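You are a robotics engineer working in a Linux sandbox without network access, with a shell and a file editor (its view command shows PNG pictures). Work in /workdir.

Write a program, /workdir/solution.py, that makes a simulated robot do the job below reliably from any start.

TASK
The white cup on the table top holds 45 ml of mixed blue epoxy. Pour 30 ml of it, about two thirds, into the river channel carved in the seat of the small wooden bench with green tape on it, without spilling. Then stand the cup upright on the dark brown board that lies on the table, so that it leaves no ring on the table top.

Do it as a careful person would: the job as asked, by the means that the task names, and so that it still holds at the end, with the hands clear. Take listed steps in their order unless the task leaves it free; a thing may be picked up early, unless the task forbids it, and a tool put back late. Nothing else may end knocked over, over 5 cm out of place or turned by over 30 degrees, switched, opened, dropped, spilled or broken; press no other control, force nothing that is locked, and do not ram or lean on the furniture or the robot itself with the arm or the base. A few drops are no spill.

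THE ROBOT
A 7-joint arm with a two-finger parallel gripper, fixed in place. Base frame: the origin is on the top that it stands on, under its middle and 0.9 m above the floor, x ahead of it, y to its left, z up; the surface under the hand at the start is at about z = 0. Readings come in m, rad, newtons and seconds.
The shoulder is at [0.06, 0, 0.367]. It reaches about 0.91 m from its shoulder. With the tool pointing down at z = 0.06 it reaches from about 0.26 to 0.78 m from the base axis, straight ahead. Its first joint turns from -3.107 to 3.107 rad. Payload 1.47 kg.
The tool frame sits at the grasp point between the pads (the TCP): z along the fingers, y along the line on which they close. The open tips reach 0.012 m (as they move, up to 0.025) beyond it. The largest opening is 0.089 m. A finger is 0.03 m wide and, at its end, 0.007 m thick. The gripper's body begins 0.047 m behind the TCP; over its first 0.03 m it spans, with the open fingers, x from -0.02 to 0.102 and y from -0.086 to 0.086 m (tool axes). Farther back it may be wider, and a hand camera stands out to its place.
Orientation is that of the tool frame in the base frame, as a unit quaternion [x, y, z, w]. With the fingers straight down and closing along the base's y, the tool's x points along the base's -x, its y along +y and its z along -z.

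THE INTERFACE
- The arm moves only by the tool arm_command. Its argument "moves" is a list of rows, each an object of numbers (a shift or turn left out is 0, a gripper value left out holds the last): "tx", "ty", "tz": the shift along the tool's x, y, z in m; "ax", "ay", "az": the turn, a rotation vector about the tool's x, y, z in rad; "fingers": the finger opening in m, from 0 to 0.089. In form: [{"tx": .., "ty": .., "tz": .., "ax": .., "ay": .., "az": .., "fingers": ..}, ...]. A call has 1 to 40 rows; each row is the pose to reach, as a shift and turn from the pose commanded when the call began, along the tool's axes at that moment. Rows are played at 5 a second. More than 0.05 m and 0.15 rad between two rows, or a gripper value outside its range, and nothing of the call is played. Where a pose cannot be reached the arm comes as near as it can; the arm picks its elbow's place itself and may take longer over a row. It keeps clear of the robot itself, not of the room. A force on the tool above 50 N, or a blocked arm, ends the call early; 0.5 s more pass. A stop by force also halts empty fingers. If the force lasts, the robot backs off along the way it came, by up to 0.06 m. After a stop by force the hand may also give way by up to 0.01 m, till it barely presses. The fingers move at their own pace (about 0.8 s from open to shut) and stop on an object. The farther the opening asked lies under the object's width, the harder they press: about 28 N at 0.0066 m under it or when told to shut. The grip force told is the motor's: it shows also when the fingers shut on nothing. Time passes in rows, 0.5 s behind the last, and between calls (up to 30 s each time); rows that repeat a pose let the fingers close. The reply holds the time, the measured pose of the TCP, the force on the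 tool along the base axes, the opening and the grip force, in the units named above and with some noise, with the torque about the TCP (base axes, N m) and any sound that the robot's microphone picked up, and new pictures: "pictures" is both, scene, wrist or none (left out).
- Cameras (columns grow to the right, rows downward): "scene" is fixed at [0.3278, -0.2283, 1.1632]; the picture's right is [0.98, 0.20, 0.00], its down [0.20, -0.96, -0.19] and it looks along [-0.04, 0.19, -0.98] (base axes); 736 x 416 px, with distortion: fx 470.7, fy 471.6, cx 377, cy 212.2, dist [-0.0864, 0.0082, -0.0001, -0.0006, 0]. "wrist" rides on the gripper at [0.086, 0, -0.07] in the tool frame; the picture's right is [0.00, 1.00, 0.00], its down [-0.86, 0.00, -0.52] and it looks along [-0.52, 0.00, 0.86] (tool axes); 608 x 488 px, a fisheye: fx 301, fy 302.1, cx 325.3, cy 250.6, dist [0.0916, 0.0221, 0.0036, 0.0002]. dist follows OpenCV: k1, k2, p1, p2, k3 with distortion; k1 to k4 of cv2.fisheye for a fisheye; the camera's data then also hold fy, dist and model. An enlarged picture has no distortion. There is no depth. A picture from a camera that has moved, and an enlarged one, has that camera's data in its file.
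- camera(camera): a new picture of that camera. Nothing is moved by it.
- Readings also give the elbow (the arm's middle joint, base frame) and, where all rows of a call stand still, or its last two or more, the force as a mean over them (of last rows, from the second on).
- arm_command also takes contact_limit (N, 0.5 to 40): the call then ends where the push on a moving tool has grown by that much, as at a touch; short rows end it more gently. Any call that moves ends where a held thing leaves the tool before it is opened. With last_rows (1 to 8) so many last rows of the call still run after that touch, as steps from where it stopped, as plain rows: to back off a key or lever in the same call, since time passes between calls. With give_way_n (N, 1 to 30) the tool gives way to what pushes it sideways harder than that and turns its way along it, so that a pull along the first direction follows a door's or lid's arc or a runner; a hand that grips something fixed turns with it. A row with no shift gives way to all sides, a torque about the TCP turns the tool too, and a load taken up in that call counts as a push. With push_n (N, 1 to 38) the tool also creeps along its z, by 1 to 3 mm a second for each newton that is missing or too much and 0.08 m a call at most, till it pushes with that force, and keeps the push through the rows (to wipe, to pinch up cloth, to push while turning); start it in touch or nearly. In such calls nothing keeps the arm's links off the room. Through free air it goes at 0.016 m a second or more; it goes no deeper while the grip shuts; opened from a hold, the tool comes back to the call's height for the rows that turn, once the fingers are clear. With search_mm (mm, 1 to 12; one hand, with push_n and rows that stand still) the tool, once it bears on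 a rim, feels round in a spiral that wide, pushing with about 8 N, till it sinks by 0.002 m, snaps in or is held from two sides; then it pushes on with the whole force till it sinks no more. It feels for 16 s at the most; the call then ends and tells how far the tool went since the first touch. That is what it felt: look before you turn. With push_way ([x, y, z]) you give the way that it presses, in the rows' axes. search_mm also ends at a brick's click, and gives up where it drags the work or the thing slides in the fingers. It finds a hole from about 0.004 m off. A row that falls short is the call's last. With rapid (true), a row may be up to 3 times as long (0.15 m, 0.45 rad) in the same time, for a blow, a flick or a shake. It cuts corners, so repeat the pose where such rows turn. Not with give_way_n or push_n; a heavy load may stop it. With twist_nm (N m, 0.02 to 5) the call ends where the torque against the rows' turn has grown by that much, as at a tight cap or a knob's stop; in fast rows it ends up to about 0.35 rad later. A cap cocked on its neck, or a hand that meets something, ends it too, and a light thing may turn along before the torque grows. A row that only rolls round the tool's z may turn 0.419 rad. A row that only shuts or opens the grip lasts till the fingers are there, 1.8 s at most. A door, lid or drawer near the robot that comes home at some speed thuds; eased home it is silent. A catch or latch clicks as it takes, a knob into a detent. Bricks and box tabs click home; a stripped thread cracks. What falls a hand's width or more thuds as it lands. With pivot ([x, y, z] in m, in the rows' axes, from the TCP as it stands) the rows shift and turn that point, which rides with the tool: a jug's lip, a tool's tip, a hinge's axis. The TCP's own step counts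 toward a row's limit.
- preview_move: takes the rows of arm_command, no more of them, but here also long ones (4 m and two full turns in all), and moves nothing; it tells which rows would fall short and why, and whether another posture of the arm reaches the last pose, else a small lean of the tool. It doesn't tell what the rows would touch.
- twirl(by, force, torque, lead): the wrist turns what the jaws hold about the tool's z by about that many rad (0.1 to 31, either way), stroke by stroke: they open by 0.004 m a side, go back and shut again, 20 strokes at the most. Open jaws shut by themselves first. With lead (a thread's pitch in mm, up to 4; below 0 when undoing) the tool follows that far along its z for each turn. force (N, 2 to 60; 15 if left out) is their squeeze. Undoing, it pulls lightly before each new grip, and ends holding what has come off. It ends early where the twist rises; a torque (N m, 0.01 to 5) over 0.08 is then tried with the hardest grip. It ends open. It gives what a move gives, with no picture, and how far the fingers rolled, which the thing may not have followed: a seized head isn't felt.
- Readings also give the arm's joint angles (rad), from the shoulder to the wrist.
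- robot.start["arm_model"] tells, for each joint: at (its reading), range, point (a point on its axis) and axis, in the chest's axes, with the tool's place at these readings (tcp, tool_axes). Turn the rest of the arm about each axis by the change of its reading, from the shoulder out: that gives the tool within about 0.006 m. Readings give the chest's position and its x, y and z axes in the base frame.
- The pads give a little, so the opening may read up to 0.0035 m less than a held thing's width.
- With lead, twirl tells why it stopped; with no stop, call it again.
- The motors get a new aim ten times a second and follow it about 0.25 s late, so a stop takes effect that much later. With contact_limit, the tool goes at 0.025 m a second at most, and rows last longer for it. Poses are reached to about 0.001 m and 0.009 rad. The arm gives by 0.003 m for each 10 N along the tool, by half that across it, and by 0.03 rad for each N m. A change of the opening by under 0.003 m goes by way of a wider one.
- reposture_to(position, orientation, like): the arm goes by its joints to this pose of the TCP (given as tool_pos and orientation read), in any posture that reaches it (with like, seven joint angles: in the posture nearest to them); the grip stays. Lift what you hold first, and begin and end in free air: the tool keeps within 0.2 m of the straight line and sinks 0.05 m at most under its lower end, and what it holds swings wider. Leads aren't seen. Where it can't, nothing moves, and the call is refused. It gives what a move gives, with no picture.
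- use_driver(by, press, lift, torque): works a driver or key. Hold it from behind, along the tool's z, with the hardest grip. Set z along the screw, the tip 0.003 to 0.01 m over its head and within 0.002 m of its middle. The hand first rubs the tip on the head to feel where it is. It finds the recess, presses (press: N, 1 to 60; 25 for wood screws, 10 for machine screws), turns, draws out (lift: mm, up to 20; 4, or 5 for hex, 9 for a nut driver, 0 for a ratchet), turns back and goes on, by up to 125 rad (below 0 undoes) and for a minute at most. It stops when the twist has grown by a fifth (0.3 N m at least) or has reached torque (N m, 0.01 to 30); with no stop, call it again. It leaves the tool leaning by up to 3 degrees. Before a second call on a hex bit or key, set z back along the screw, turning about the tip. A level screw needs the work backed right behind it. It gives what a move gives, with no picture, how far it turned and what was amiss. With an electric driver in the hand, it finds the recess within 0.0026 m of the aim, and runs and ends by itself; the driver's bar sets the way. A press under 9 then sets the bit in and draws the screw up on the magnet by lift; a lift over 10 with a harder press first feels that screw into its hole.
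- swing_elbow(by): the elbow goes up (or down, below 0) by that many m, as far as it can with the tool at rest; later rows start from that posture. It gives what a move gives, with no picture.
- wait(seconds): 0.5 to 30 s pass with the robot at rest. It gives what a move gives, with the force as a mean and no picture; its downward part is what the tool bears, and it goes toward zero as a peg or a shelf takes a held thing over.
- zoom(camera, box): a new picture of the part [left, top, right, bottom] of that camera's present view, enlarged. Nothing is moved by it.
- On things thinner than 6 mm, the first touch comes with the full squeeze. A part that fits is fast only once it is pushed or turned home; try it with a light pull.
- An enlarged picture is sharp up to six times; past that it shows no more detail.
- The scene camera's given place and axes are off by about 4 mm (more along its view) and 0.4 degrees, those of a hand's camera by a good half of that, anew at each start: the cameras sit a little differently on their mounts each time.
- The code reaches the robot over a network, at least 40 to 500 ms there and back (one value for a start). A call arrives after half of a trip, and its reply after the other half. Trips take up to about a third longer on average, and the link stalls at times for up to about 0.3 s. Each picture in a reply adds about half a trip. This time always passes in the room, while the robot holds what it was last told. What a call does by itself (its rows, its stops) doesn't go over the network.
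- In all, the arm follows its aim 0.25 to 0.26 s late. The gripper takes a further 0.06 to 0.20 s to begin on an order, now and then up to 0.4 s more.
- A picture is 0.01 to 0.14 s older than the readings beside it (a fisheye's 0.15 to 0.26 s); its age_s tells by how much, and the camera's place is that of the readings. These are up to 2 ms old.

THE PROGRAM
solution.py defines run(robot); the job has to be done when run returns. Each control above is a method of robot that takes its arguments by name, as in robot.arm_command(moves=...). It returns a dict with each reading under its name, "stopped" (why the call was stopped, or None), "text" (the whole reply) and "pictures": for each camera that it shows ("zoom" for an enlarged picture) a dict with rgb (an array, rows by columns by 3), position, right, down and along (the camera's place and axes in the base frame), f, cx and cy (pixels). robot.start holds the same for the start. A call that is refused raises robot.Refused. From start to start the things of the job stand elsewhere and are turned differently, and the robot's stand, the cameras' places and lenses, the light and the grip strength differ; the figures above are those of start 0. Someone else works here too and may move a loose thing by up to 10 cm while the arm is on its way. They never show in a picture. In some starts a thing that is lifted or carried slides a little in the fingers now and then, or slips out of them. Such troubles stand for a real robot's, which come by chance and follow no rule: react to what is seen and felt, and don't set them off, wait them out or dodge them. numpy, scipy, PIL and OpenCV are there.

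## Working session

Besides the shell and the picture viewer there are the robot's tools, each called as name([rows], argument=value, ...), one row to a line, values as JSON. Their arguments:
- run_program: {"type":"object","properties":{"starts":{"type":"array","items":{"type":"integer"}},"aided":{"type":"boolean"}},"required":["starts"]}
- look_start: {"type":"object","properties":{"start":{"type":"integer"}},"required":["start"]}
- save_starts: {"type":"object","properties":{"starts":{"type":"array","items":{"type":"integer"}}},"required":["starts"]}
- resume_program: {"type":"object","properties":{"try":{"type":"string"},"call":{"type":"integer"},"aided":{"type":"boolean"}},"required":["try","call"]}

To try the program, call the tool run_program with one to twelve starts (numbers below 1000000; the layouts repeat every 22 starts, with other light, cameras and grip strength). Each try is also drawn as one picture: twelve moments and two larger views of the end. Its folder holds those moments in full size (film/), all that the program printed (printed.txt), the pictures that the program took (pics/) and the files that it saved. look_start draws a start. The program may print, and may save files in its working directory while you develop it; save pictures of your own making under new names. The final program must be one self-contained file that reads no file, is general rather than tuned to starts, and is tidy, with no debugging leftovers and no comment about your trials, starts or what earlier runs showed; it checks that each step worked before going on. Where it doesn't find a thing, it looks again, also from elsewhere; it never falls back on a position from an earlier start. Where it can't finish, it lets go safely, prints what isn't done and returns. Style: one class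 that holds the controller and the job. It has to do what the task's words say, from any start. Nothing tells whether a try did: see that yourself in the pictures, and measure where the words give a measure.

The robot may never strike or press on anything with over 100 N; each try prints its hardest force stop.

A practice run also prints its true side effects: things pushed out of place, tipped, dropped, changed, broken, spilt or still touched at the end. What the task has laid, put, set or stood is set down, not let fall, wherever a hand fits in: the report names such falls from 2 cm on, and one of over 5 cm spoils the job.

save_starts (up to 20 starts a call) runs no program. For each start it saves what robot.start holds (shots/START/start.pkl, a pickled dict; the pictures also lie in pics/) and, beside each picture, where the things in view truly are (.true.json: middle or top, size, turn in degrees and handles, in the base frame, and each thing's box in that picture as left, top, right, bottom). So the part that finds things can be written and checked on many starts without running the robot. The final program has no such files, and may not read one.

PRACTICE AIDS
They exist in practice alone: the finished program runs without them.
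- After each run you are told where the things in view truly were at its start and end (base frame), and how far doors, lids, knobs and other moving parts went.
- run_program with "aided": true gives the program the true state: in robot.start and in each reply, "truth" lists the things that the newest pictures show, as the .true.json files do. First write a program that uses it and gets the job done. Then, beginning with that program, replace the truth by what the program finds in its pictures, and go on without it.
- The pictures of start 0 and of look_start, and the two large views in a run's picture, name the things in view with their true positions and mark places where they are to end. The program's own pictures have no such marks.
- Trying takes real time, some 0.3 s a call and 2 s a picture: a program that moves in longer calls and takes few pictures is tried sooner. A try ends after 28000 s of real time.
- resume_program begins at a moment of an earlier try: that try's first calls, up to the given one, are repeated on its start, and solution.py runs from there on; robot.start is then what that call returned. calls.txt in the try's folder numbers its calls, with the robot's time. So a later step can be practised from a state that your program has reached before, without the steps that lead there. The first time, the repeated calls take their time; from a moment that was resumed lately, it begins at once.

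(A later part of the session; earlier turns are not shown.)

```bash
cd /workdir && cat src/d_class* src/e_plan*
```

```text
# ---------------------------------------------------------------- the controller and the job

class EpoxyJob:
    """Moves the arm, looks, plans and does the job.

    A step that fails raises RuntimeError and is tried again; a thing that can't be found from
    anywhere raises LookupError and ends the job.
    """

    def __init__(self, robot):
        self.robot = robot
        self.arm = read_arm(robot.start)
        self.read(robot.start)
        self.cup = self.bench = self.board = None
        self.lost = {"cup", "bench", "board"}
        self.seen_full, self.seen_free = np.zeros((2, *ROOM_SHAPE), bool)
        self.clutter = np.ones(ROOM_SHAPE)
        self.camera_offsets, self.scene_shift = [], np.zeros(3)
        self.opening, self.press = OPEN, 0.0
        self.hold = self.rim_mark = self.pose_bias = None
        self.volume, self.volume_bias = FULL_ML, None
        self.poured = self.on_board = False

    # ------------------------------------------------------------ moving

    def read(self, reply):
        self.reply = reply
        self.position = np.array(reply["tool_pos"], float)
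        self.orientation = Rotation.from_quat(reply["orientation"]).as_matrix()
        self.joints = np.array(reply["joint angles"], float)

    def play(self, positions, orientations, **options):
        """One call that passes through these poses, a row for each."""
        shifts = (positions - self.position) @ self.orientation
        turns = Rotation.from_matrix(self.orientation.T @ orientations).as_rotvec()
        rows = [dict(zip(("tx", "ty", "tz", "ax", "ay", "az"), map(float, row)))
                for row in np.hstack([shifts, turns])]
        self.read(self.robot.arm_command(moves=rows, **options))
        return self.reply["stopped"]

    def try_move(self, path, stride=0.035, swing=0.1, **options):
        """Follow a path with eased starts and stops. Gives the reason if it ends early."""
        positions = np.vstack([self.position, np.reshape(path[0], (-1, 3))])
        turns = Rotation.from_matrix(np.vstack([[self.orientation], np.reshape(path[1], (-1, 3, 3))]))
        lengths = np.maximum(np.linalg.norm(np.diff(positions, axis=0), axis=1) / stride,
                             (turns[:-1].inv() * turns[1:]).magnitude() / swing)
        run = np.r_[0, np.cumsum(lengths + 1e-6)]
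        ends = np.linspace(0, run[-1], 1 + int(np.ceil(run[-1] / 36)))
        for begin, end in zip(ends, ends[1:]):
            count = int(np.ceil(end - begin)) + 3
            pace = np.minimum(np.minimum(np.arange(count), np.arange(count)[::-1]) + 1, 3)
            at = np.minimum(begin + (end - begin) * np.cumsum(pace) / pace.sum(), end)
            stopped = self.play(np.stack([np.interp(at, run, axis) for axis in positions.T], 1),
                                Slerp(run, turns)(at).as_matrix(), **options)
            if stopped:
                return stopped
        if np.linalg.norm(self.position - positions[-1]) > 0.015:
            return "it fell short of its goal"
        return None

    def move(self, path, **options):
        """Follow a path to its end, with the cup still in the fingers if it was there."""
        stopped = self.try_move(path, **options)
        self.check_grip()
        if stopped:
            raise RuntimeError(f"the arm stopped: {stopped}")

    def grip(self, opening):
        self.opening = opening
        self.read(self.robot.arm_command(moves=[{"fingers": opening}] * 5))

    def pause(self, seconds):
        self.read(self.robot.wait(seconds=seconds))

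    def check_grip(self):
        """Tighten the grip on a cup that has slid, and make sure that it is still there."""
        if self.hold is None:
            return
        if self.reply["grip_force"] < 1.5:
            self.pause(1)
        if self.reply["finger_gap"] - self.opening < self.press - SLACK:
            self.grip(self.opening - TIGHTEN)
        if self.reply["grip_force"] < 1.5:
            self.hold = None
            raise RuntimeError("the cup is not in the fingers")

    def cup_pose(self):
        """Foot and attitude of the cup in the hand."""
        attitude = self.orientation @ self.hold[1].T
        return self.position - attitude @ self.hold[0], attitude

    def carrying(self):
        """Foot and facing of the upright cup in the hand."""
        foot, attitude = self.cup_pose()
        return foot, np.arctan2(-attitude[0, 1], attitude[1, 1])

    def hand(self):
        return HAND if self.hold is None else hand_with_cup(self.hold)

    # ------------------------------------------------------------ looking

    def look(self, camera, box=None):
        """A view from this camera, or an enlarged part of it."""
        if box is None:
            picture = self.robot.camera(camera=camera)["pictures"][camera]
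        else:
            picture = self.robot.zoom(camera=camera, box=box)["pictures"]["zoom"]
        hand = HAND if self.hold is None else hand_with_cup(self.hold, CUP_OUTLINE)
        middles, radii = body_balls(self.arm, self.joints[None], hand)
        view = make_view(picture, middles[0], radii)
        if camera == "scene":
            view["position"] += self.scene_shift
        else:
            if box is None and self.hold is None:
                self.camera_offsets.append(finger_offset(view, self.position, self.orientation))
            view["position"] -= np.median(self.camera_offsets or [0]) * self.orientation[:, 1]
        return view

    def look_closer(self, view, points):
        box = box_round(view, points)
        if box is None:
            raise RuntimeError("the cup is out of the hand camera's sight")
        return self.look("wrist", box)

    def support(self, point):
        """The height of what lies under a point: the seat, the board or the table top."""
        for place, half, top in ((self.bench, SEAT_HALF, SEAT_HEIGHT), (self.board, BOARD_HALF, BOARD_HEIGHT)):
            if place is not None and box_distance(point, place, half, 1) < 0:
                return top
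        return 0.0

    def find(self, name, view):
        """The place of the bench, the board or the standing cup in a view, or None."""
        if name == "cup":
            spots = [spot_cup(view, self.volume, base) for base in (0.0, BOARD_HEIGHT, SEAT_HEIGHT)]
            spots = [(score, foot) for score, foot in spots
                     if foot is not None and abs(foot[2] - self.support(foot)) < 0.001]
            return max(spots, key=lambda spot: spot[0], default=(0, None))[1]
        spot, fit = (spot_bench, fit_bench) if name == "bench" else (spot_board, fit_board)
        for guess in (spot(view), getattr(self, name)):
            place = None if guess is None else fit(view, guess, 70)
            if place is not None:
                return place
        return None

    def look_round(self, *names):
        """Bring these things' places and the clutter up to date, as far as they show from here."""
        views = [self.look("scene"), self.look("wrist")]
        for name in sorted(names):
            place, near = (self.find(name, view) for view in views)
            if place is None or name == "cup" and near is not None:
                place = near
            elif name == "board" and near is not None and np.linalg.norm((near - place)[:2]) < 0.03:
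                # The hand's camera is the truer one, so the scene camera's place is drawn toward it.
                shift = 0.6 * (near - place) * (1, 1, 0)
                place, self.scene_shift = place + shift, self.scene_shift + shift
            if place is not None:
                setattr(self, name, place)
                self.lost.discard(name)
        self.map_clutter(views)

    def map_clutter(self, views):
        """A cell counts as full where it seemed so in some view, and no view saw through it."""
        cells = ROOM_CORNER + ROOM_CELL * np.moveaxis(np.indices(ROOM_SHAPE), 0, -1)
        flat = cells.reshape(ROOM_SHAPE[0], -1, 3)
        for view in views:
            seen = visible(view, flat).reshape(ROOM_SHAPE)
            heights = sample(view, clutter_heights(view, self.board), flat).reshape(ROOM_SHAPE)
            self.seen_full |= seen & (heights > cells[..., 2])
            self.seen_free |= seen & (heights <= cells[..., 2])
        if self.hold is None and self.cup is not None:
            self.seen_free |= post_distance(cells, self.cup, RIM_RADIUS + 0.005, 0, 1) < 0
        full = self.seen_full & ~self.seen_free
        if full.any():
            self.clutter = ndimage.distance_transform_edt(~full) * ROOM_CELL

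    def survey(self, *names):
        """Look for these things, and swing the arm round to look again while any is missing."""
        self.look_round(*names)
        shoulder = self.arm["points"][0] * (1, 1, 0)
        for bearing in (0.8, 0.0, -0.8, -1.5, 1.5):
            missing = self.lost.intersection(names)
            if not missing:
                return
            turns = about_z(np.linspace(0, bearing - np.arctan2(*(self.position - shoulder)[1::-1]), 12))
            path = (shoulder + turns @ (self.position - shoulder))[None], (turns @ self.orientation)[None]
            if np.isfinite(self.follow(self.joints, path, self.hand())[1][0]):
                self.move(path)
                self.look_round(*missing)
        if self.lost.intersection(names):
            raise LookupError("found no " + " and no ".join(sorted(self.lost.intersection(names))))

    def centre_cup(self):
        """The standing cup's place, to a millimetre, from the edge of its epoxy."""
        view = self.look("wrist")
        foot = self.find("cup", view)
        if foot is None:
            raise RuntimeError("the cup does not show where it stood")
        level, radius = pool_of(self.volume)
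        view = self.look_closer(view, foot + ring(radius + 0.015, level))
        sights = trace_pool(view, foot + level * UP, np.eye(3), radius, 0.001)
        if len(sights) >= 40:
            edge = on_plane(view["position"], sights, foot + level * UP, UP)
            shift, count = fit_circle(edge[:, :2], radius)
            if count >= 40:
                return foot + np.r_[shift, 0]
        raise RuntimeError("the epoxy in the cup does not show clearly")

    def gauge_cup(self, base=None):
        """Measure how the upright cup sits in the hand. Gives its content's reading and the view.

        With the height of a base on which it stands, the measure's own error is learnt.
        """
        foot, attitude = self.cup_pose()
        level, radius = pool_of(self.volume)
        view = self.look("wrist")
        rim = trace_rim(view, foot + CUP_HEIGHT * attitude[:, 2], attitude)
        middle = pool_middle(view, foot + level * attitude[:, 2], self.volume)
        close = self.look_closer(view, middle + ring(0.04, 0))
        pool = trace_pool(close, middle, about_z(self.carrying()[1]), radius, 0.005)
        if min(len(rim), len(pool)) >= 50:
            foot, attitude, reading, share = fit_cup(view["position"], rim, pool, foot, attitude, self.volume)
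            if share > 0.5:
                if base is not None:
                    mouth = foot + CUP_HEIGHT * attitude[:, 2]
                    upright = about_z(np.arctan2(-attitude[0, 1], attitude[1, 1]))
                    self.pose_bias = (np.r_[mouth[:2], base] - foot) @ attitude, attitude.T @ upright
                foot, attitude = foot + attitude @ self.pose_bias[0], attitude @ self.pose_bias[1]
                self.hold = (self.position - foot) @ attitude, attitude.T @ self.orientation
                self.rim_mark = self.mark_rim(view)
                return reading, view
        raise RuntimeError("the cup does not show between the fingers")

    def mark_rim(self, view):
        """Where a view puts the middle of the rim, in the held cup's frame; NaN if it is unclear."""
        foot, attitude = self.cup_pose()
        mouth = foot + CUP_HEIGHT * attitude[:, 2]
        rim = on_plane(view["position"], trace_rim(view, mouth, attitude), mouth, attitude[:, 2]) @ attitude
        if len(rim) < 50:
            return np.full(2, np.nan)
        return least_squares(lambda x: np.linalg.norm((rim[:, :2] - x[:2]) / x[2:], axis=1) - 1,
                             (0, 0, RIM_RADIUS, RIM_RADIUS), loss="soft_l1", f_scale=0.005, x_scale=0.001).x[:2]

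    def sits_still(self, view):
        """Whether the cup sits in the hand as it did when it was last gauged."""
        return np.linalg.norm(self.mark_rim(view) - self.rim_mark) < 0.0016

    def check_board(self, wrist):
        """The board's place anew, from what shows round the cup. It stays if too little is in sight."""
        hidden = True
        for least in (14, 25):
            view = wrist if least == 14 else self.look("scene")
            if self.hold is None:
                view = make_view(view, self.cup + CUP_OUTLINE[:, :3], CUP_OUTLINE[:, 3])
            place = fit_board(view, self.board, least)
            if place is not None:
                self.board = place
                return
            edge = on_thing(self.board, outline(BOARD_HALF)[0][None], BOARD_HEIGHT)
            hidden &= visible(view, edge).sum() < 2 * least
        if not hidden:
            self.lost.add("board")
            raise RuntimeError("the board does not show under the cup")

    # ------------------------------------------------------------ planning

    def posture_cost(self, joints, hand, cup_place=None):
        """How tight these postures are against limits and things; infinite where they touch."""
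        middles, radii = body_balls(self.arm, joints, hand)
        owner = np.r_[self.arm["owner"], np.full(len(hand), 6)]
        moving, link, far = owner > 0, (owner > 0) & (owner < 6), (owner > 3)

        def gap(distance, part):
            return (distance(middles[:, part]) - radii[part]).min(1)

        def apart(first, second):
            offsets = middles[:, first, None] - middles[:, None, second]
            return (np.linalg.norm(offsets, axis=-1) - radii[first, None] - radii[second]).min((1, 2))

        def things(points):
            distance = np.full(points.shape[:-1], 1.0)
            if self.bench is not None:
                distance = box_distance(points, self.bench, SEAT_HALF + 0.003, SEAT_HEIGHT + 0.003)
            return distance

        def stand(points):
            return np.minimum.reduce([box_distance(points, *PLATE),
                                      post_distance(points, MAST, 0.03, 0, 0.8),
                                      post_distance(points, MAST, 0.08, 0.78, 0.95)])

        def clutter(points):
            cells = np.moveaxis((points - ROOM_CORNER) / ROOM_CELL, -1, 0)
            return ndimage.map_coordinates(self.clutter, cells, order=1, mode="nearest")

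        links = np.minimum(gap(things, link), gap(lambda p: p[..., 2] - BOARD_HEIGHT, link))
        if cup_place is not None:
            links = np.minimum(links, gap(
                lambda p: post_distance(p, cup_place, RIM_RADIUS, 0, cup_place[2] + CUP_HEIGHT + 0.01), link))
        fingers = gap(things, owner == 6)
        bare = (owner == 6) & (np.arange(len(owner)) < len(self.arm["owner"]) + len(HAND))
        itself = np.minimum.reduce([gap(stand, moving), apart(far, owner < 2),
                                    apart(bare, (owner > 1) & (owner < 5))])
        limit = np.minimum(joints - self.arm["limits"][:, 0], self.arm["limits"][:, 1] - joints).min(1)
        bend = joints[:, 3] - STRAIGHT_ELBOW
        loose = gap(clutter, link | bare)
        cost = (4 * shortfall(links, 0.07) + 0.3 * shortfall(links, 0.17) + 2 * shortfall(fingers, 0.035)
                + 2 * shortfall(itself, 0.04) + 1.5 * shortfall(limit, 0.35) + shortfall(bend, 0.6)
                + shortfall(loose, 0.03))
        free = (links > 0.012) & (fingers > 0.008) & (itself > 0) & (limit > 0.04) & (bend > 0.08)
        return np.where(free, cost, np.inf)

    def follow(self, joints, path, hand, cup_place=None):
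        """Play candidate paths on the arm's model. Gives the last postures and each path's cost."""
        count, steps = path[0].shape[:2]
        joints = np.array(np.broadcast_to(joints, (count, 7)))
        worst, travel = np.zeros(count), np.zeros(count)
        for step in range(steps):
            alive = np.flatnonzero(np.isfinite(worst))
            if not len(alive):
                break
            moved = joints[alive]
            for _ in range(4):
                motion, error = step_toward(self.arm, moved, path[0][alive, step], path[1][alive, step])
                moved = moved + motion
            stride = abs(moved - joints[alive]).max(1)
            cost = self.posture_cost(moved, hand, cup_place) + 4 * np.maximum(stride - 0.35, 0)
            worst[alive] = np.maximum(worst[alive], np.where(error < 0.002, cost, np.inf))
            travel[alive] += stride
            joints[alive] = moved
        return joints, worst + 0.05 * travel

    def grasp_options(self):
        """Ways to take the cup, the best for each pitch first, with the postures that they need."""
        shoulder = self.arm["points"][0]
        foot = self.cup
        bearing = np.arctan2(*(foot - shoulder)[1::-1])
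        seeds = np.array([(bearing - swing / 2, 0.5, swing, 1.8, roll, flex, 0)
                          for swing in (-1, 0, 1)
                          for roll, flex in ((0, -0.3), (-1.6, 0.9), (1.6, 0.9), (-1.3, -0.8),
                                             (1.3, -0.8), (0, 1.5))])
        facing = np.repeat(bearing + np.arange(-180, 180, 15) * DEG, len(seeds))
        feet = np.tile(foot, (len(facing), 1))
        options = []
        for pitch in (45 * DEG, 37 * DEG, 28 * DEG):
            hold = hold_at(pitch)
            leave = leave_path(hold, feet, facing)
            joints = np.tile(seeds, (len(facing) // len(seeds), 1))
            for _ in range(40):
                motion, error = step_toward(self.arm, joints, leave[0][:, 0], leave[1][:, 0], 1e-3)
                joints = wrap(joints + motion)
            good = np.flatnonzero(error < 0.001)
            above, going = self.follow(joints[good], (leave[0][good], leave[1][good]), HAND, foot)
            lift = lift_path(hold, feet[good], facing[good], np.linspace(foot[2] + 0.02, CARRY_HEIGHT, 6))
            lifted, lifting = self.follow(joints[good], lift, hand_with_cup(hold))
            coming = np.max([self.posture_cost(self.joints + share * (above - self.joints), HAND, foot)
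                             for share in np.linspace(0.15, 0.85, 6)], 0)
            costs = (going + 0.5 * lifting + 0.3 * (45 * DEG - pitch) + 0.2 * np.minimum(coming, 10)
                     + 0.01 * abs(above - self.joints).sum(1))
            options += [{"cost": cost, "pitch": pitch, "facing": face, "above": a, "lifted": b}
                        for cost, face, a, b in zip(costs, facing[good], above, lifted)
                        if np.isfinite(cost)]
        distinct = []
        for option in sorted(options, key=lambda option: option["cost"]):
            peers = [other for other in distinct if other["pitch"] == option["pitch"]]
            if all(abs(option["lifted"] - other["lifted"]).max() > 0.35 for other in peers):
                distinct.append({**option, "rank": len(peers)})
        return sorted(distinct, key=lambda option: option["rank"])

    def pour_options(self, joints, hold, foot, facing, coarse=False):
        """Ways to pour from this carrying pose, best first."""
        shares = (0.2, 0.35, 0.52, 0.7) if coarse else (0.14, 0.2, 0.28, 0.36, 0.44, 0.52, 0.62, 0.72, 0.8)
        share, way, side = (a.ravel() for a in np.meshgrid(
            shares, np.arange(0, 360, 30 if coarse else 15) * DEG,
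            np.linspace(-66, 66, 5 if coarse else 7) * DEG))
        local, run = along_channel(share)
        target = on_thing(self.bench, local, SEAT_HEIGHT)
        way = way + self.bench[2] + run
        tilt = tilt_path(hold, target, way, way - side, np.linspace(0, LAST_TILT, 8))
        wrists = tilt[0] - WRIST_LENGTH * tilt[1][..., 2] - self.arm["points"][0]
        near = np.flatnonzero(np.linalg.norm(wrists, axis=-1).max(1) < WRIST_REACH)
        share, way, side, run, target = (a[near] for a in (share, way, side, run, target))
        over = target - RIM_RADIUS * heading(way) + (CARRY_HEIGHT - SEAT_HEIGHT) * UP
        hand = hand_with_cup(hold)
        carry = carry_path(hold, self.arm["points"][0], foot, facing, over, way - side)
        upright, carrying = self.follow(joints, carry, hand)
        good = np.flatnonzero(np.isfinite(carrying))
        costs = np.full(len(near), np.inf)
        costs[good] = carrying[good] + self.follow(
            upright[good], (tilt[0][near[good]], tilt[1][near[good]]), hand)[1]
        costs += (0.5 * (side / (90 * DEG)) ** 2 + 3 * (share - 0.48) ** 2
                  + 0.25 * np.sin(way - self.bench[2] - run) ** 2)
        return [{"cost": costs[i], "share": share[i], "way": way[i], "facing": way[i] - side[i],
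                 "foot": over[i], "upright": upright[i]}
                for i in np.argsort(costs)[:12] if np.isfinite(costs[i])]

    def standing_costs(self, joints, hold, foot, facing, spots, to_facings):
        """The cost of carrying the cup to each spot, standing it there and leaving it."""
        over = spots * (1, 1, 0) + CARRY_HEIGHT * UP
        down = join(carry_path(hold, self.arm["points"][0], foot, facing, over, to_facings),
                    lift_path(hold, spots, to_facings, np.linspace(CARRY_HEIGHT, spots[0, 2] - 0.004, 7)))
        standing, costs = self.follow(joints, down, hand_with_cup(hold))
        good = np.flatnonzero(np.isfinite(costs))
        costs[good] += 0.5 * self.follow(
            standing[good], leave_path(hold, spots[good], to_facings[good]), HAND)[1]
        return costs

    def place_options(self, joints, hold, foot, facing, coarse=False):
        """Ways to stand the cup on the board from this carrying pose, best first."""
        along, to_facing = (a.ravel() for a in np.meshgrid(
            np.linspace(-0.14, 0.14, 5 if coarse else 15), np.arange(0, 360, 15) * DEG))
        spots = on_thing(self.board, np.stack([along, 0 * along], -1), BOARD_HEIGHT)
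        over = spots + (CARRY_HEIGHT - BOARD_HEIGHT) * UP
        costs = (self.standing_costs(joints, hold, foot, facing, spots, to_facing)
                 + 30 * along ** 2 + 0.3 * np.cos(to_facing - self.board[2]) ** 2)
        return [{"cost": costs[i], "along": along[i], "facing": to_facing[i], "foot": over[i]}
                for i in np.argsort(costs)[:12] if np.isfinite(costs[i])]

    def plan_grasps(self):
        """Grasps from which the pour and the setting down can follow, best first."""
        plans = []
        for grasp in self.grasp_options()[:30]:
            best = min((plan["total"] for plan in plans), default=np.inf)
            if grasp["rank"] >= 2 and best < 2.5 or grasp["rank"] >= 4 and plans:
                break
            hold = hold_at(grasp["pitch"])
            pours = self.pour_options(grasp["lifted"], hold, np.r_[self.cup[:2], CARRY_HEIGHT],
                                      grasp["facing"], coarse=True)
            for pour in pours[:2]:
                places = self.place_options(pour["upright"], hold, pour["foot"], pour["facing"], coarse=True)
                if places:
                    plans.append({**grasp, "total": grasp["cost"] + pour["cost"] + places[0]["cost"],
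                                  "pour": pour, "place": places[0]})
                    break
        return sorted(plans, key=lambda plan: plan["total"])
```

```bash
cd /workdir && cat src/f_job*
```

```text
    # ------------------------------------------------------------ taking the cup

    def go_above_cup(self):
        """Bring the open hand above the cup in a posture that suits the whole job; gives the plan."""
        for plan in self.plan_grasps():
            positions, orientations = leave_path(hold_at(plan["pitch"]), self.cup[None],
                                                 np.array([plan["facing"]]))
            try:
                self.read(self.robot.reposture_to(
                    position=positions[0, -1].tolist(), like=plan["above"].tolist(),
                    orientation=Rotation.from_matrix(orientations[0, -1]).as_quat().tolist()))
            except self.robot.Refused:
                continue
            if not self.reply["stopped"] and abs(self.joints - plan["above"]).max() < 0.5:
                return plan
        raise RuntimeError("found no way to take the cup")

    def take_cup(self):
        self.lost.add("cup")
        self.survey("cup", "bench", "board")
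        plan = self.go_above_cup()
        hold, facing = hold_at(plan["pitch"]), np.array([plan["facing"]])
        planned = self.cup
        self.look_round("cup", "bench", "board")
        path = backward(leave_path(hold, self.cup[None], facing))
        if (np.linalg.norm(self.cup - planned) > 0.04
                or self.follow(self.joints, path, HAND, self.cup)[1][0] > plan["cost"] + 0.6):
            raise RuntimeError("the way down to the cup has changed")
        self.move((path[0][0, :-2], path[1][0, :-2]))

        planned, self.cup = self.cup, self.centre_cup()
        if np.linalg.norm(self.cup - planned) > 0.025:
            raise RuntimeError("the cup has been moved")
        path = backward(leave_path(hold, self.cup[None], facing))
        self.move((path[0][0, -3:], path[1][0, -3:]), stride=0.005, contact_limit=4)
        self.close_on_cup(hold, facing[0])

        foot = self.carrying()[0]
        self.move(lift_path(self.hold, foot[None], facing, [self.cup[2] + 0.02]), stride=0.006)
        self.move(lift_path(self.hold, foot[None], facing, [CARRY_HEIGHT]), stride=0.03)

    def close_on_cup(self, hold, facing):
        """With the open fingers round the cup: set them true, and grip it lightly."""
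        self.hold = hold
        try:
            self.gauge_cup(self.cup[2])
            self.cup = self.cup_pose()[0]
        finally:
            self.hold = None
        self.move(tool_for(hold, self.cup, about_z(facing)), stride=0.003)
        self.grip(SHUT)
        if self.reply["grip_force"] < 3:
            raise RuntimeError("the fingers missed the cup")
        self.hold, self.press, self.on_board = hold, self.reply["finger_gap"] - SHUT, False
        self.gauge_cup(self.cup[2])

    # ------------------------------------------------------------ pouring

    def excess(self):
        return self.volume - (FULL_ML - POUR_ML)

    def carry(self, foot, facing):
        self.move(carry_path(self.hold, self.arm["points"][0], *self.carrying(),
                             foot[None], np.array([facing])), stride=0.03)

    def go_over_bench(self):
        """Carry the cup to where it can be tipped over the channel; gives that way to pour."""
        self.survey("bench")
        self.gauge_cup()
        options = self.pour_options(self.joints, self.hold, *self.carrying())
        if not options:
            self.stand_cup()
            raise RuntimeError("the channel is out of reach with this grip")
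        option = next((option for option in options[:4] if self.place_options(
            option["upright"], self.hold, option["foot"], option["facing"], coarse=True)), options[0])
        planned = self.bench
        self.carry(option["foot"], option["facing"])
        self.look_round("bench")
        if np.linalg.norm(self.bench[:2] - planned[:2]) > 0.025:
            raise RuntimeError("the bench has been moved")
        return option

    def measure_content(self):
        """Hold the cup truly upright and read what is in it. The full cup sets the scale."""
        for _ in range(4):
            self.pause(2)
            reading = self.gauge_cup()[0]
            if self.cup_pose()[1][2, 2] > np.cos(1.5 * DEG):
                if self.volume_bias is None:
                    self.volume_bias = reading - FULL_ML
                self.volume = reading - self.volume_bias
                return
            foot, facing = self.carrying()
            self.move(tool_for(self.hold, foot, about_z(facing)), swing=0.05)
        raise RuntimeError("the cup does not stay upright in the fingers")

    def tilt(self, option, start, end, swing):
        """Tip the cup from one tilt to another, with its lip over the channel all the way."""
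        target = on_thing(self.bench, along_channel(option["share"])[0], SEAT_HEIGHT)
        self.move(tilt_path(self.hold, target[None], np.array([option["way"]]),
                            np.array([option["facing"]]), np.linspace(start, end, 8)[1:]),
                  stride=0.02, swing=swing)

    def take_aim(self, view):
        """With the cup half tipped, the channel shows beyond its lip: find it anew."""
        place = fit_bench(view, self.bench, 40)
        if place is None:
            self.lost.add("bench")
            raise RuntimeError("the channel does not show under the cup")
        self.bench = place

    def pour_once(self, option, deepest):
        """Tip the cup by stages and stand it up again. Breaks off where it slides in the fingers."""
        tilt = AIM_TILT
        self.tilt(option, 0, tilt, 0.08)
        onset = np.interp(self.volume, LEFT_ML, TILTS) - 4 * DEG
        for goal, swing, dwell in ((onset, 0.05, 0.5), (deepest - 2 * DEG, 0.005, 2), (deepest, 0.005, DWELL)):
            view = self.look("wrist")
            if not self.sits_still(view):
                break
            if tilt == AIM_TILT:
                self.take_aim(view)
            self.volume = min(self.volume, np.interp(-goal, -TILTS, LEFT_ML))
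            self.tilt(option, tilt, goal, swing)
            self.pause(dwell)
            tilt = goal
        if tilt > onset:
            self.tilt(option, tilt, DRIP_TILT, 0.05)
            self.pause(1.5)
        self.tilt(option, DRIP_TILT if tilt > onset else tilt, 0, 0.08)
        return tilt == deepest

    def pour(self):
        """Pour to the tilt that leaves a third in the cup, measure, and pour again if need be."""
        option = self.go_over_bench()
        self.measure_content()
        deepest = aimed = np.interp(FULL_ML - POUR_ML, LEFT_ML, TILTS)
        for _ in range(6):
            if self.excess() < TOLERANCE_ML:
                self.poured = True
                return
            whole = self.pour_once(option, deepest)
            self.measure_content()
            if whole:
                lag = aimed - np.interp(self.volume, LEFT_ML, TILTS)
                deepest = min(deepest + np.clip(0.7 * lag, 0, 2 * DEG), LAST_TILT)
        raise RuntimeError("the pour did not come to its measure")

    # ------------------------------------------------------------ setting the cup down

    def stand_cup(self):
        """Stand the cup on the board, let go, and see that it stands there."""
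        self.survey("board")
        options = self.place_options(self.joints, self.hold, *self.carrying())
        if not options:
            raise RuntimeError("the board is out of reach")
        local, facing = (options[0]["along"], 0), np.array([options[0]["facing"]])
        planned = self.board
        self.carry(options[0]["foot"], facing[0])
        self.look_round("board")
        if np.linalg.norm(self.board[:2] - planned[:2]) > 0.025:
            raise RuntimeError("the board has been moved")
        for height in (0.04, 0.02):
            spot = on_thing(self.board, local, BOARD_HEIGHT)
            self.move(lift_path(self.hold, spot[None], facing, [BOARD_HEIGHT + height]), stride=0.03)
            self.check_board(self.gauge_cup()[1])
        self.set_down(on_thing(self.board, local, BOARD_HEIGHT), facing)
        self.cup = self.centre_cup()
        self.check_board(self.look("wrist"))
        self.withdraw()
        if box_distance(self.cup, self.board, BOARD_HALF, 1) > 0.004 - FOOT_RADIUS:
            raise RuntimeError("the cup is not wholly on the board")
        self.on_board = True

    def set_down(self, spot, facing):
        """Lower the cup until it is felt to stand on the spot, open, and draw the fingers back."""
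        self.move(lift_path(self.hold, spot[None], facing, [spot[2] + 0.012]), stride=0.005)
        for _ in range(4):
            touched = self.try_move(lift_path(self.hold, spot[None], facing, [spot[2] - 0.01]),
                                    stride=0.0015, contact_limit=1.5)
            if touched and self.cup_pose()[0][2] < spot[2] + 0.007:
                self.grip(OPEN)
                self.hold = None
                self.move((self.position - STANDOFF * self.orientation[:, 2], self.orientation), stride=0.01)
                return
            self.check_grip()
        raise RuntimeError("the cup found no footing")

    def put_back(self):
        """Stand the cup where it was taken from."""
        facings = np.arange(0, 360, 15) * DEG
        costs = self.standing_costs(self.joints, self.hold, *self.carrying(),
                                    np.tile(self.cup, (len(facings), 1)), facings)
        if not np.isfinite(costs.min()):
            raise RuntimeError("the cup's first place is out of reach")
        facing = facings[[costs.argmin()]]
        self.carry(np.r_[self.cup[:2], CARRY_HEIGHT], facing[0])
        self.move(lift_path(self.hold, self.cup[None], facing, [self.cup[2] + 0.04]), stride=0.03)
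        self.set_down(self.cup, facing)
        self.withdraw()

    def withdraw(self):
        rise = max(CLEAR_HEIGHT - self.position[2], 0)
        self.try_move((self.position + rise * UP, self.orientation))

    # ------------------------------------------------------------ the whole job

    def attempt(self, step):
        """Do a step, and recover if it fails. Gives the trouble, or None."""
        try:
            step()
            return None
        except (RuntimeError, LookupError, self.robot.Refused) as trouble:
            print(f"Trouble: {trouble}.")
            self.recover()
            return trouble

    def recover(self):
        """After a failed step: lift the cup upright if it is still held, else draw the hand clear."""
        if self.hold is not None:
            foot, attitude = self.cup_pose()
            lip = foot + CUP_HEIGHT * attitude[:, 2]
            try:
                self.move(tool_for(self.hold, np.r_[lip[:2], CARRY_HEIGHT], about_z(self.carrying()[1])),
                          stride=0.02, swing=0.06)
                self.pause(1)
            except RuntimeError as trouble:
                print(f"Trouble: {trouble}.")
        if self.hold is None:
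            self.grip(OPEN)
            if self.position[2] < CLEAR_HEIGHT - 0.01 and self.orientation[2, 2] < 0:
                self.try_move((self.position - STANDOFF * self.orientation[:, 2], self.orientation), stride=0.01)
            self.withdraw()

    def finish(self):
        """Do what is left of the job."""
        if self.hold is None:
            self.take_cup()
        if not self.poured:
            self.pour()
        self.stand_cup()

    def run(self):
        for _ in range(10):
            if not isinstance(self.attempt(self.finish), (RuntimeError, self.robot.Refused)):
                break
        for step in (self.stand_cup, self.put_back, self.put_back):
            if self.hold is not None:
                self.attempt(step)
        gone = FULL_ML - self.volume
        print(f"Poured about {gone:.0f} ml into the channel." if self.poured and abs(gone - POUR_ML) < 4 else
              f"Not done: {POUR_ML:.0f} ml were to be poured; about {gone:.0f} ml have left the cup.")
        print("The cup stands on the board." if self.on_board else "Not done: the cup is not on the board.")


def run(robot):
    EpoxyJob(robot).run()
```

```bash
cd /workdir && cat dev/h1.py dev/x7.py dev/t20.py dev/lib.py
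```

```text
# ---- development hooks
import pickle, time, traceback
SAY = open('say.txt', 'w') if __name__ != 'solution' or __import__('os').getcwd() != '/workdir' else None


class Spy:
    loud = True

    def __init__(self, robot):
        self.robot, self.start, self.Refused, self.truth, self.n, self.t = robot, robot.start, robot.Refused, {}, 0, 0
        self.log, self.gap, self.name = open('log.txt', 'w'), 1, 'start'
        self.note(robot.start)

    def note(self, r):
        for t in r.get('truth') or []:
            self.truth[t['name']] = t
        self.t = r.get('time_s', self.t)
        for l in r.get('text', '').split('\n'):
            if 'heard' in l: print('   !!', self.n, l)
        if 'finger_gap' in r:
            if self.log: self.log.write(f"{self.n} {self.t} {self.name} gap {r['finger_gap']} f {r['grip_force']} pos {r['tool_pos']} F {r['ft_force']} {[(t['centre'], t['tilt']) for t in r.get('truth') or [] if 'cup' in t['name']]}\n"); self.log.flush()
            if self.loud and 0.06 < r['finger_gap'] < self.gap - 0.00055 < 0.08 and self.name == 'arm_command': print('   !! slide', self.n, self.t, self.gap, r['finger_gap'], r['grip_force'])
            self.gap = r['finger_gap']
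        if self.loud and r.get('stopped') and 'as much as was asked' not in r['stopped']: print('   !! stopped', self.n, r['stopped'][:60])

    def __getattr__(self, name):
        def call(**k):
            self.n += 1; self.name = name
            r = getattr(self.robot, name)(**k)
            self.note(r)
            return r
        return call


def _err(j):
    T = j.robot.truth; o = ''
    def e(p, t, per):
        d = rotate(about_z(-t[2]), np.r_[(p - t)[:2], 0]) * 1000
        return f"{d[0]:.1f} {d[1]:.1f} {wrap(per * (p[2] - t[2])) / per / DEG:.1f}"
    if 'mixing cup' in T:
        t = T['mixing cup']
        if j.hold is not None:
            f, a = j.cup_pose(); o += f" held {np.round((f + a[:, 2] * .047 - t['centre']) * 1000, 1)} tilt {np.degrees(np.arccos(min(a[2, 2], 1))):.1f}/{t['tilt']}"
        elif j.cup is not None:
            o += f" cup {np.round((j.cup + UP * .047 - t['centre']) * 1000, 1)}"
    if 'model bench' in T and j.bench is not None:
        t = T['model bench']; o += ' bench ' + e(j.bench, np.r_[t['centre'][:2], t['yaw'] * DEG], 1)
    if 'walnut offcut' in T and j.board is not None:
        t = T['walnut offcut']; o += ' board ' + e(j.board, np.r_[t['centre'][:2], (t['yaw'] + 90) * DEG], 2)
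    return o


class Dev(EpoxyJob):
    def say(self, what):
        print(f"[{self.robot.n:3d} {self.robot.t:6.1f}] {what} | gap {self.reply['finger_gap']} f {self.reply['grip_force']} |{_err(self)}", file=SAY, flush=True)

    def look(self, camera, box=None):
        v = super().look(camera, box)
        pickle.dump({'view': {k: x for k, x in v.items() if k not in ('log', 'clear')}, 'pos': self.position, 'R': self.orientation, 'q': self.joints,
                     'hold': self.hold, 'bench': self.bench, 'board': self.board, 'cup': self.cup, 'volume': self.volume, 'truth': dict(self.robot.truth), 'camera': camera, 'box': box},
                    open(f'v{self.robot.n:03d}.pkl', 'wb'))
        return v

    def look_round(self, *n):
        super().look_round(*n); self.say(f'look_round {n} lost {self.lost} off {np.round(np.array(self.camera_offsets) * 1000, 1)}')

    def go_above_cup(self):
        p = super().go_above_cup()
        self.say(f"above total {p['total']:.2f} cost {p['cost']:.2f} pitch {p['pitch'] / DEG:.0f} facing {p['facing'] / DEG:.0f} dq {np.round(self.joints - p['above'], 2)}"); return p

    def centre_cup(self):
        old = self.cup; self.cup = c = super().centre_cup(); self.say('centre_cup'); self.cup = old; return c

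    def gauge_cup(self, base=None):
        r = super().gauge_cup(base)
        self.say(f"gauge {r[0]:.2f} bias {self.volume_bias or 0:.2f} hold {np.round(self.hold[0] * 1000, 1)} up {np.round(self.hold[1][2], 3)}"); return r

    def sits_still(self, view):
        r = super().sits_still(view)
        self.say(f"still {r} {np.round((self.mark_rim(view) - self.rim_mark) * 1000, 1)}")
        if not r: print('   !! not still', self.robot.n)
        return r

    def grip(self, opening):
        g = self.reply['finger_gap'], self.reply['grip_force']
        super().grip(opening); self.say(f'grip {opening:.4f}')
        if opening < SHUT: print('   !! tighten', self.robot.n, g, f'{opening:.4f}', self.reply['finger_gap'], self.reply['grip_force'])

    def check_board(self, wrist):
        n = self.robot.n; old = self.board
        super().check_board(wrist); self.say(f"check_board {'wrist' if n == self.robot.n else 'hidden' if old is self.board else 'scene'}")

    def measure_content(self):
        super().measure_content(); self.say(f'VOLUME {self.volume:.1f}')

    def go_over_bench(self):
        o = super().go_over_bench()
        self.say(f"over cost {o['cost']:.2f} share {o['share']} side {(o['way'] - o['facing']) / DEG:.0f} dq {np.round(self.joints - o['upright'], 2)}"); return o

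    def take_aim(self, view):
        super().take_aim(view); self.say('aim')

    def tilt(self, option, start, end, swing):
        super().tilt(option, start, end, swing)
        if swing < 0.01: self.say(f'tilt {end / DEG:.1f}')

    def set_down(self, spot, facing):
        self.say(f'set_down {np.round(spot, 4)}'); super().set_down(spot, facing); self.say('down')

    def recover(self):
        print('   at', [f'{f.name}:{f.lineno}' for f in traceback.extract_tb(__import__('sys').exc_info()[2])]); super().recover(); self.say('recovered')


def run(robot):
    j = Dev(Spy(robot)); j.run(); j.say('end')


class Weigh(Dev):
    def weigh(self):
        f = []
        for _ in range(16):
            self.pause(30); f.append(self.reply['mean force'][2])
        return np.mean(f)

    def set_down(self, spot, facing):
        w = self.weigh()
        super().set_down(spot, facing)
        z = self.weigh()
        print(f'WEIGH {z - w:.3f} N (zero {z:.3f}) = {45 - (0.557 - (z - w)) / 0.0112:.1f} ml; gauge {self.volume:.1f} bias {self.volume_bias}')


def run(robot):
    j = Weigh(Spy(robot)); j.run(); j.say('end')
exec(open('dev/t15.py').read().split("if __name__")[0])
ims=[]
for run,n in (('018_start10',94),('018_start12',98),('018_start14',103),('018_start10',163),('018_start1',92),('018_start6',93)):
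    v,d=V(run,n); print(run,d['camera'],d['box'],d['volume'],d['truth']['mixing cup']['centre'],[spot_cup(v,d['volume'],b) for b in (0,BOARD_HEIGHT,SEAT_HEIGHT)])
    im=(v['rgb'][:,:,::-1]*(0.6+0.4*v['clear'][...,None])).astype(np.uint8); ims.append(cv2.resize(im,(608,488)))
cv2.imwrite('out/a.png',tile(ims,3,1))
import pickle,sys,json,time,glob,os
exec(''.join(open(f).read() for f in ('src/a_head.py','src/b_geom.py','src/c_vision.py','src/c_fine.py')),globals())
sys.path.insert(0,'dev')
from tile import tile
np.set_printoptions(precision=4,suppress=True,linewidth=200)
def load(f): return pickle.load(open(f,'rb'))
def truth(s):
    T={x['name']:x for f in ('scene','wrist') for x in json.load(open(f'shots/{s%22}/pics/000_{f}.true.json'))['things']}
    return (np.array(T['mixing cup']['centre'][:2]),np.r_[T['model bench']['centre'][:2],T['model bench']['yaw']*DEG],
      np.r_[T['walnut offcut']['centre'][:2],(T['walnut offcut']['yaw']+90)*DEG])
def err(p,t,period=1):
    d=rotate(about_z(-t[2]),np.r_[(p-t)[:2],0])*1000
    return f"{d[0]:5.1f} {d[1]:5.1f} {wrap(period*(p[2]-t[2]))/period/DEG:4.1f}"
```

```bash
cd /workdir && cat dev/t15.py | head -30; ls runs | tail -30; cat runs/018_start10/say.txt | cut -c1-200 | head -70
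```

```text
exec(open('dev/lib.py').read())
def V(run,n):
    d=load(f'runs/{run}/v{n:03d}.pkl'); s=int(run.split('start')[1])
    arm=read_arm(load('shots/0/start.pkl'))
    hand=HAND if d['hold'] is None else hand_with_cup(d['hold'],CUP_OUTLINE)
    m,r=body_balls(arm,d['q'][None],hand)
    return make_view(d['view'],m[0],r),d
def draw_board(v,place,least=14):
    rec={}
    global fit_outline
    orig=fit_outline
    def spy(view,place,points,normals,heights,respond):
        r=orig(view,place,points,normals,heights,respond); rec.update(r=r,points=points,heights=heights); return r
    fit_outline=spy; res=fit_board(v,place,least); fit_outline=orig
    im=(v['rgb'][:,:,::-1]*(0.6+0.4*v['clear'][...,None])).astype(np.uint8); p,seen,found=rec['r']
    for u,s,f in zip(project(v,on_thing(p,rec['points'],rec['heights'])),seen,found):
        cv2.circle(im,tuple(np.rint(u).astype(int)),2,(0,255,0) if f else (0,0,255) if s else (128,128,128),-1)
    print(res,seen.sum(),found.sum()); return im
if __name__=='__main__':
  ims=[]
  for run,n in (('015_start0',55),('015_start0',57),('015_start0',144),('015_start5',57),('015_start5',60),('015_start18',57)):
    v,d=V(run,n); ims.append(draw_board(v,d['board']))
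  cv2.imwrite('out/a.png',tile(ims,3,1))
014_start3
014_start5
014_start9
015_start0
015_start18
015_start5
016_start0
016_start1
016_start10
016_start11
016_start12
016_start2
016_start3
016_start4
016_start6
016_start7
016_start8
016_start9
017_start0
017_start12
017_start2
017_start6
018_start0
018_start1
018_start10
018_start12
018_start13
018_start14
018_start15
018_start6
[  2    0.0] look_round ('cup', 'bench', 'board') lost set() off [0.8] | gap 0.0888 f 0.0 | cup [5.1 2.7 0. ] bench -0.1 -1.5 0.0 board 2.7 -0.7 -0.2
[  3   22.6] above total 1.35 cost 0.35 pitch 28 facing -87 dq [-0.   -0.02  0.02  0.   -0.02 -0.    0.01] | gap 0.0888 f 0.1 | cup [5.1 2.7 0. ] bench -0.1 -1.5 0.0 board 2.7 -0.7 -0.2
[  5   22.6] look_round ('cup', 'bench', 'board') lost set() off [ 0.8 -1. ] | gap 0.0888 f 0.1 | cup [ 3.  -3.9  0. ] bench -3.1 -3.5 0.2 board 3.2 -0.4 -0.4
[  8   33.7] centre_cup | gap 0.0888 f 0.1 | cup [ 0.7 -1.9 -0. ] bench -3.1 -3.5 0.2 board 3.2 -0.4 -0.4
[ 11   39.9] gauge 45.74 bias 0.00 hold [-12.   -0.1  61.8] up [ 0.883  0.001 -0.47 ] | gap 0.0888 f 0.0 | held [0.1 0.5 0. ] tilt 0.0/0 bench -3.1 -3.5 0.2 board 3.2 -0.4 -0.4
[ 13   45.8] grip 0.0720 | gap 0.0749 f 7.3 | cup [0.1 1.5 0. ] bench -3.1 -3.5 0.2 board 3.2 -0.4 -0.4
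[ 15   45.8] gauge 46.09 bias 0.00 hold [-12.5  -0.1  61.3] up [ 0.884  0.001 -0.467] | gap 0.0749 f 7.3 | held [0.8 2.1 0. ] tilt 0.0/0 bench -3.1 -3.5 0.2 board 3.2 -0.4 -0.4
[ 19   53.0] look_round ('bench',) lost set() off [ 0.8 -1.  -0.9] | gap 0.0745 f 6.0 | held [-0.2  1.5  0.7] tilt 0.2/0 bench -3.1 -3.5 0.2 board 3.2 -0.4 -0.4
[ 21   53.0] gauge 47.36 bias 0.00 hold [-11.9   0.3  61.9] up [ 0.889  0.002 -0.458] | gap 0.0745 f 6.0 | held [-0.6  2.2 -0. ] tilt 0.6/0 bench -3.1 -3.5 0.2 board 3.2 -0.4 -0.4
[ 24   72.4] look_round ('bench',) lost set() off [ 0.8 -1.  -0.9] | gap 0.0745 f 6.1 | held [ 1.9  0.4 -1. ] tilt 0.3/0 bench -3.7 -5.2 -0.7 board 3.2 -0.4 -0.4
[ 24   72.4] over cost 0.77 share 0.52 side 0 dq [ 0.    0.01 -0.    0.    0.01 -0.01 -0.01] | gap 0.0745 f 6.1 | held [ 1.9  0.4 -1. ] tilt 0.3/0 bench -3.7 -5.2 -0.7 board 3.2 -0.4 -0.4
[ 27   81.2] gauge 47.77 bias 0.00 hold [-11.6   1.   61.3] up [ 0.889 -0.    -0.457] | gap 0.0745 f 6.6 | held [ 2.1  1.3 -0.6] tilt 0.3/0 bench -3.7 -5.2 -0.7 board 3.2 -0.4 -0.4
[ 27   81.2] VOLUME 45.0 | gap 0.0745 f 6.6 | held [ 2.1  1.3 -0.6] tilt 0.3/0 bench -3.7 -5.2 -0.7 board 3.2 -0.4 -0.4
[ 29   86.8] still True [-0.  -0.2] | gap 0.0745 f 5.9 | held [0.9 1.4 1.6] tilt 45.2/45 bench -3.7 -5.2 -0.7 board 3.2 -0.4 -0.4
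[ 29   86.8] aim | gap 0.0745 f 5.9 | held [0.9 1.4 1.6] tilt 45.2/45 bench 0.4 -0.7 -0.5 board 3.2 -0.4 -0.4
[ 32   93.0] still True [-0.4 -0.4] | gap 0.0745 f 5.8 | held [0.8 1.5 2.1] tilt 63.9/64 bench 0.4 -0.7 -0.5 board 3.2 -0.4 -0.4
[ 34  105.9] tilt 76.0 | gap 0.0745 f 6.6 | held [0.5 1.5 2.4] tilt 76.0/76 bench 0.4 -0.7 -0.5 board 3.2 -0.4 -0.4
[ 36  108.7] still True [ 0.3 -0. ] | gap 0.0745 f 6.1 | held [0.4 1.4 2.4] tilt 76.0/76 bench 0.4 -0.7 -0.5 board 3.2 -0.4 -0.4
[ 37  113.1] tilt 78.0 | gap 0.0745 f 6.2 | held [0.4 0.5 3. ] tilt 78.0/78 bench 0.4 -0.7 -0.5 board 3.2 -0.4 -0.4
[ 44  134.2] gauge 17.67 bias 2.77 hold [-11.4   1.1  61.1] up [ 0.891  0.002 -0.455] | gap 0.0745 f 5.0 | held [ 2.2  2.1 -0.2] tilt 0.4/1 bench 0.4 -0.7 -0.5 board 3.2 -0.4 -0.4
[ 44  134.2] VOLUME 14.9 | gap 0.0745 f 5.0 | held [ 2.2  2.1 -0.2] tilt 0.4/1 bench 0.4 -0.7 -0.5 board 3.2 -0.4 -0.4
[ 46  134.2] look_round ('board',) lost set() off [ 0.8 -1.  -0.9] | gap 0.0745 f 5.0 | held [ 2.2  2.1 -0.2] tilt 0.4/1 bench 0.4 -0.7 -0.5 board 3.2 -0.4 -0.4
[ 48  146.9] grip 0.0689 | gap 0.0715 f 7.9 | held [ 3.6  2.5 -4.9] tilt 0.2/2 bench 0.4 -0.7 -0.5 board 3.2 -0.4 -0.4
[ 50  146.9] look_round ('board',) lost set() off [ 0.8 -1.  -0.9] | gap 0.0715 f 7.9 | held [ 3.6  2.5 -4.9] tilt 0.2/2 bench 0.4 -0.7 -0.5 board 3.2 -0.4 -0.4
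[ 52  154.6] grip 0.0658 | gap 0.0688 f 8.6 | held [ 4.2  2.7 -8.4] tilt 0.4/4 bench 0.4 -0.7 -0.5 board 3.2 -0.4 -0.4
[ 54  154.6] gauge 19.92 bias 2.77 hold [-14.1   0.3  52.2] up [ 0.932  0.012 -0.362] | gap 0.0688 f 8.6 | held [ 2.4  1.3 -0.9] tilt 6.0/4 bench 0.4 -0.7 -0.5 board 3.2 -0.4 -0.4
[ 54  154.6] check_board wrist | gap 0.0688 f 8.6 | held [ 2.4  1.3 -0.9] tilt 6.0/4 bench 0.4 -0.7 -0.5 board 0.2 0.1 -0.4
[ 57  159.4] gauge 18.09 bias 2.77 hold [-12.5   0.7  52.4] up [ 0.919  0.023 -0.393] | gap 0.0688 f 7.9 | held [ 3.2  1.3 -0.2] tilt 2.2/2 bench 0.4 -0.7 -0.5 board 0.2 0.1 -0.4
[ 57  159.4] check_board wrist | gap 0.0688 f 7.9 | held [ 3.2  1.3 -0.2] tilt 2.2/2 bench 0.4 -0.7 -0.5 board 0.2 0.6 -0.4
[ 73  654.8] set_down [0.3715 0.0957 0.019 ] | gap 0.0688 f 7.7 | held [ 3.5  1.4 -1.5] tilt 2.0/2 bench 0.4 -0.7 -0.5 board 0.2 0.6 -0.4
[ 76  662.0] grip 0.0890 | gap 0.089 f 0.2 | held [ 3.1  1.9 -0.9] tilt 0.2/0 bench 0.4 -0.7 -0.5 board 0.2 0.6 -0.4
[ 77  665.0] down | gap 0.089 f 0.0 | cup [217.1 -66.5 -19. ] bench 0.4 -0.7 -0.5 board 0.2 0.6 -0.4
[ 95 1160.9] grip 0.0890 | gap 0.089 f 0.2 | cup [217.1 -66.5 -19. ] bench 0.4 -0.7 -0.5 board 0.2 0.6 -0.4
[ 97 1166.0] recovered | gap 0.089 f 0.0 | cup [217.1 -66.5 -19. ] bench 0.4 -0.7 -0.5 board 0.2 0.6 -0.4
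[ 99 1166.0] look_round ('cup', 'bench', 'board') lost set() off [ 0.8 -1.  -0.9 -0.2 -0.4] | gap 0.089 f 0.0 | cup [-12.9  -5.1  -0. ] bench -3.3 -3.9 -0.1 board 2.2 -1.6 -0.0
[100 1193.5] above total 1.33 cost 0.37 pitch 45 facing 167 dq [ 0. -0. -0.  0.  0. -0. -0.] | gap 0.089 f 0.0 | cup [-12.9  -5.1  -0. ] bench -3.3 -3.9 -0.1 board 2.2 -1.6 -0.0
[102 1193.5] look_round ('cup', 'bench', 'board') lost set() off [ 0.8 -1.  -0.9 -0.2 -0.4  0.1] | gap 0.089 f 0.0 | cup [-4.4  0.2 -0. ] bench -3.7 -3.7 -0.5 board 2.2 -2.1 -0.0
[105 1205.6] centre_cup | gap 0.089 f 0.1 | cup [-0.8  0.4 -0. ] bench -3.7 -3.7 -0.5 board 2.2 -2.1 -0.0
[108 1211.7] gauge 17.31 bias 2.77 hold [-16.1  -0.1  64.9] up [ 0.704  0.004 -0.71 ] | gap 0.089 f 0.1 | held [-0.6  0.7  0. ] tilt 0.0/0 bench -3.7 -3.7 -0.5 board 2.2 -2.1 -0.0
[110 1218.1] grip 0.0720 | gap 0.0751 f 6.6 | cup [0.4 0.7 0. ] bench -3.7 -3.7 -0.5 board 2.2 -2.1 -0.0
[112 1218.1] gauge 15.59 bias 2.77 hold [-15.1   0.2  66.6] up [ 0.708 -0.003 -0.706] | gap 0.0751 f 6.6 | held [1.1 0.4 0. ] tilt 0.0/0 bench -3.7 -3.7 -0.5 board 2.2 -2.1 -0.0
[114 1225.9] grip 0.0689 | gap 0.0717 f 9.0 | held [0.8 0.4 0.9] tilt 0.1/0 bench -3.7 -3.7 -0.5 board 2.2 -2.1 -0.0
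[117 1228.9] look_round ('board',) lost set() off [ 0.8 -1.  -0.9 -0.2 -0.4  0.1  0.2] | gap 0.0717 f 9.1 | held [0.6 0.7 1.3] tilt 0.0/0 bench -3.7 -3.7 -0.5 board 2.2 -2.1 -0.0
[120 1233.9] look_round ('board',) lost set() off [ 0.8 -1.  -0.9 -0.2 -0.4  0.1  0.2] | gap 0.0717 f 8.7 | held [ 1.6 -0.2  0.8] tilt 0.1/0 bench -3.7 -3.7 -0.5 board 2.2 -2.1 -0.0
[123 1239.8] gauge 17.07 bias 2.77 hold [-16.4  -0.5  68.8] up [ 0.727 -0.012 -0.686] | gap 0.0717 f 8.9 | held [ 0.4  0.1 -1.9] tilt 1.7/0 bench -3.7 -3.7 -0.5 board 2.2 -2.1 -0.0
[123 1239.8] check_board wrist | gap 0.0717 f 8.9 | held [ 0.4  0.1 -1.9] tilt 1.7/0 bench -3.7 -3.7 -0.5 board 0.7 -0.1 -0.2
[126 1244.9] gauge 13.72 bias 2.77 hold [-15.2  -0.3  67.4] up [ 0.706 -0.005 -0.709] | gap 0.0717 f 8.4 | held [ 0.4 -0.2  0. ] tilt 2.0/2 bench -3.7 -3.7 -0.5 board 0.7 -0.1 -0.2
[126 1244.9] check_board wrist | gap 0.0717 f 8.4 | held [ 0.4 -0.2  0. ] tilt 2.0/2 bench -3.7 -3.7 -0.5 board 0.7 -0.6 -0.2
[142 1740.9] set_down [0.3703 0.0954 0.019 ] | gap 0.0717 f 8.0 | held [ 0.3 -0.2  0.2] tilt 2.0/1 bench -3.7 -3.7 -0.5 board 0.7 -0.6 -0.2
[145 1748.0] grip 0.0890 | gap 0.0887 f 0.1 | held [ 0.2 -0.2  0.2] tilt 0.0/0 bench -3.7 -3.7 -0.5 board 0.7 -0.6 -0.2
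[146 1751.0] down | gap 0.0887 f 0.0 | cup [-1.6 -1.3  0. ] bench -3.7 -3.7 -0.5 board 0.7 -0.6 -0.2
[164 2244.1] centre_cup | gap 0.0887 f 0.1 | cup [-0.5  0.2 -0. ] bench -3.7 -3.7 -0.5 board 0.7 -0.6 -0.2
[165 2244.1] check_board wrist | gap 0.0887 f 0.1 | cup [-0.5  0.2 -0. ] bench -3.7 -3.7 -0.5 board 1.2 -1.1 -0.0
[166 2248.9] end | gap 0.0887 f 0.1 | cup [-0.5  0.2 -0. ] bench -3.7 -3.7 -0.5 board 1.2 -1.1 -0.0
```

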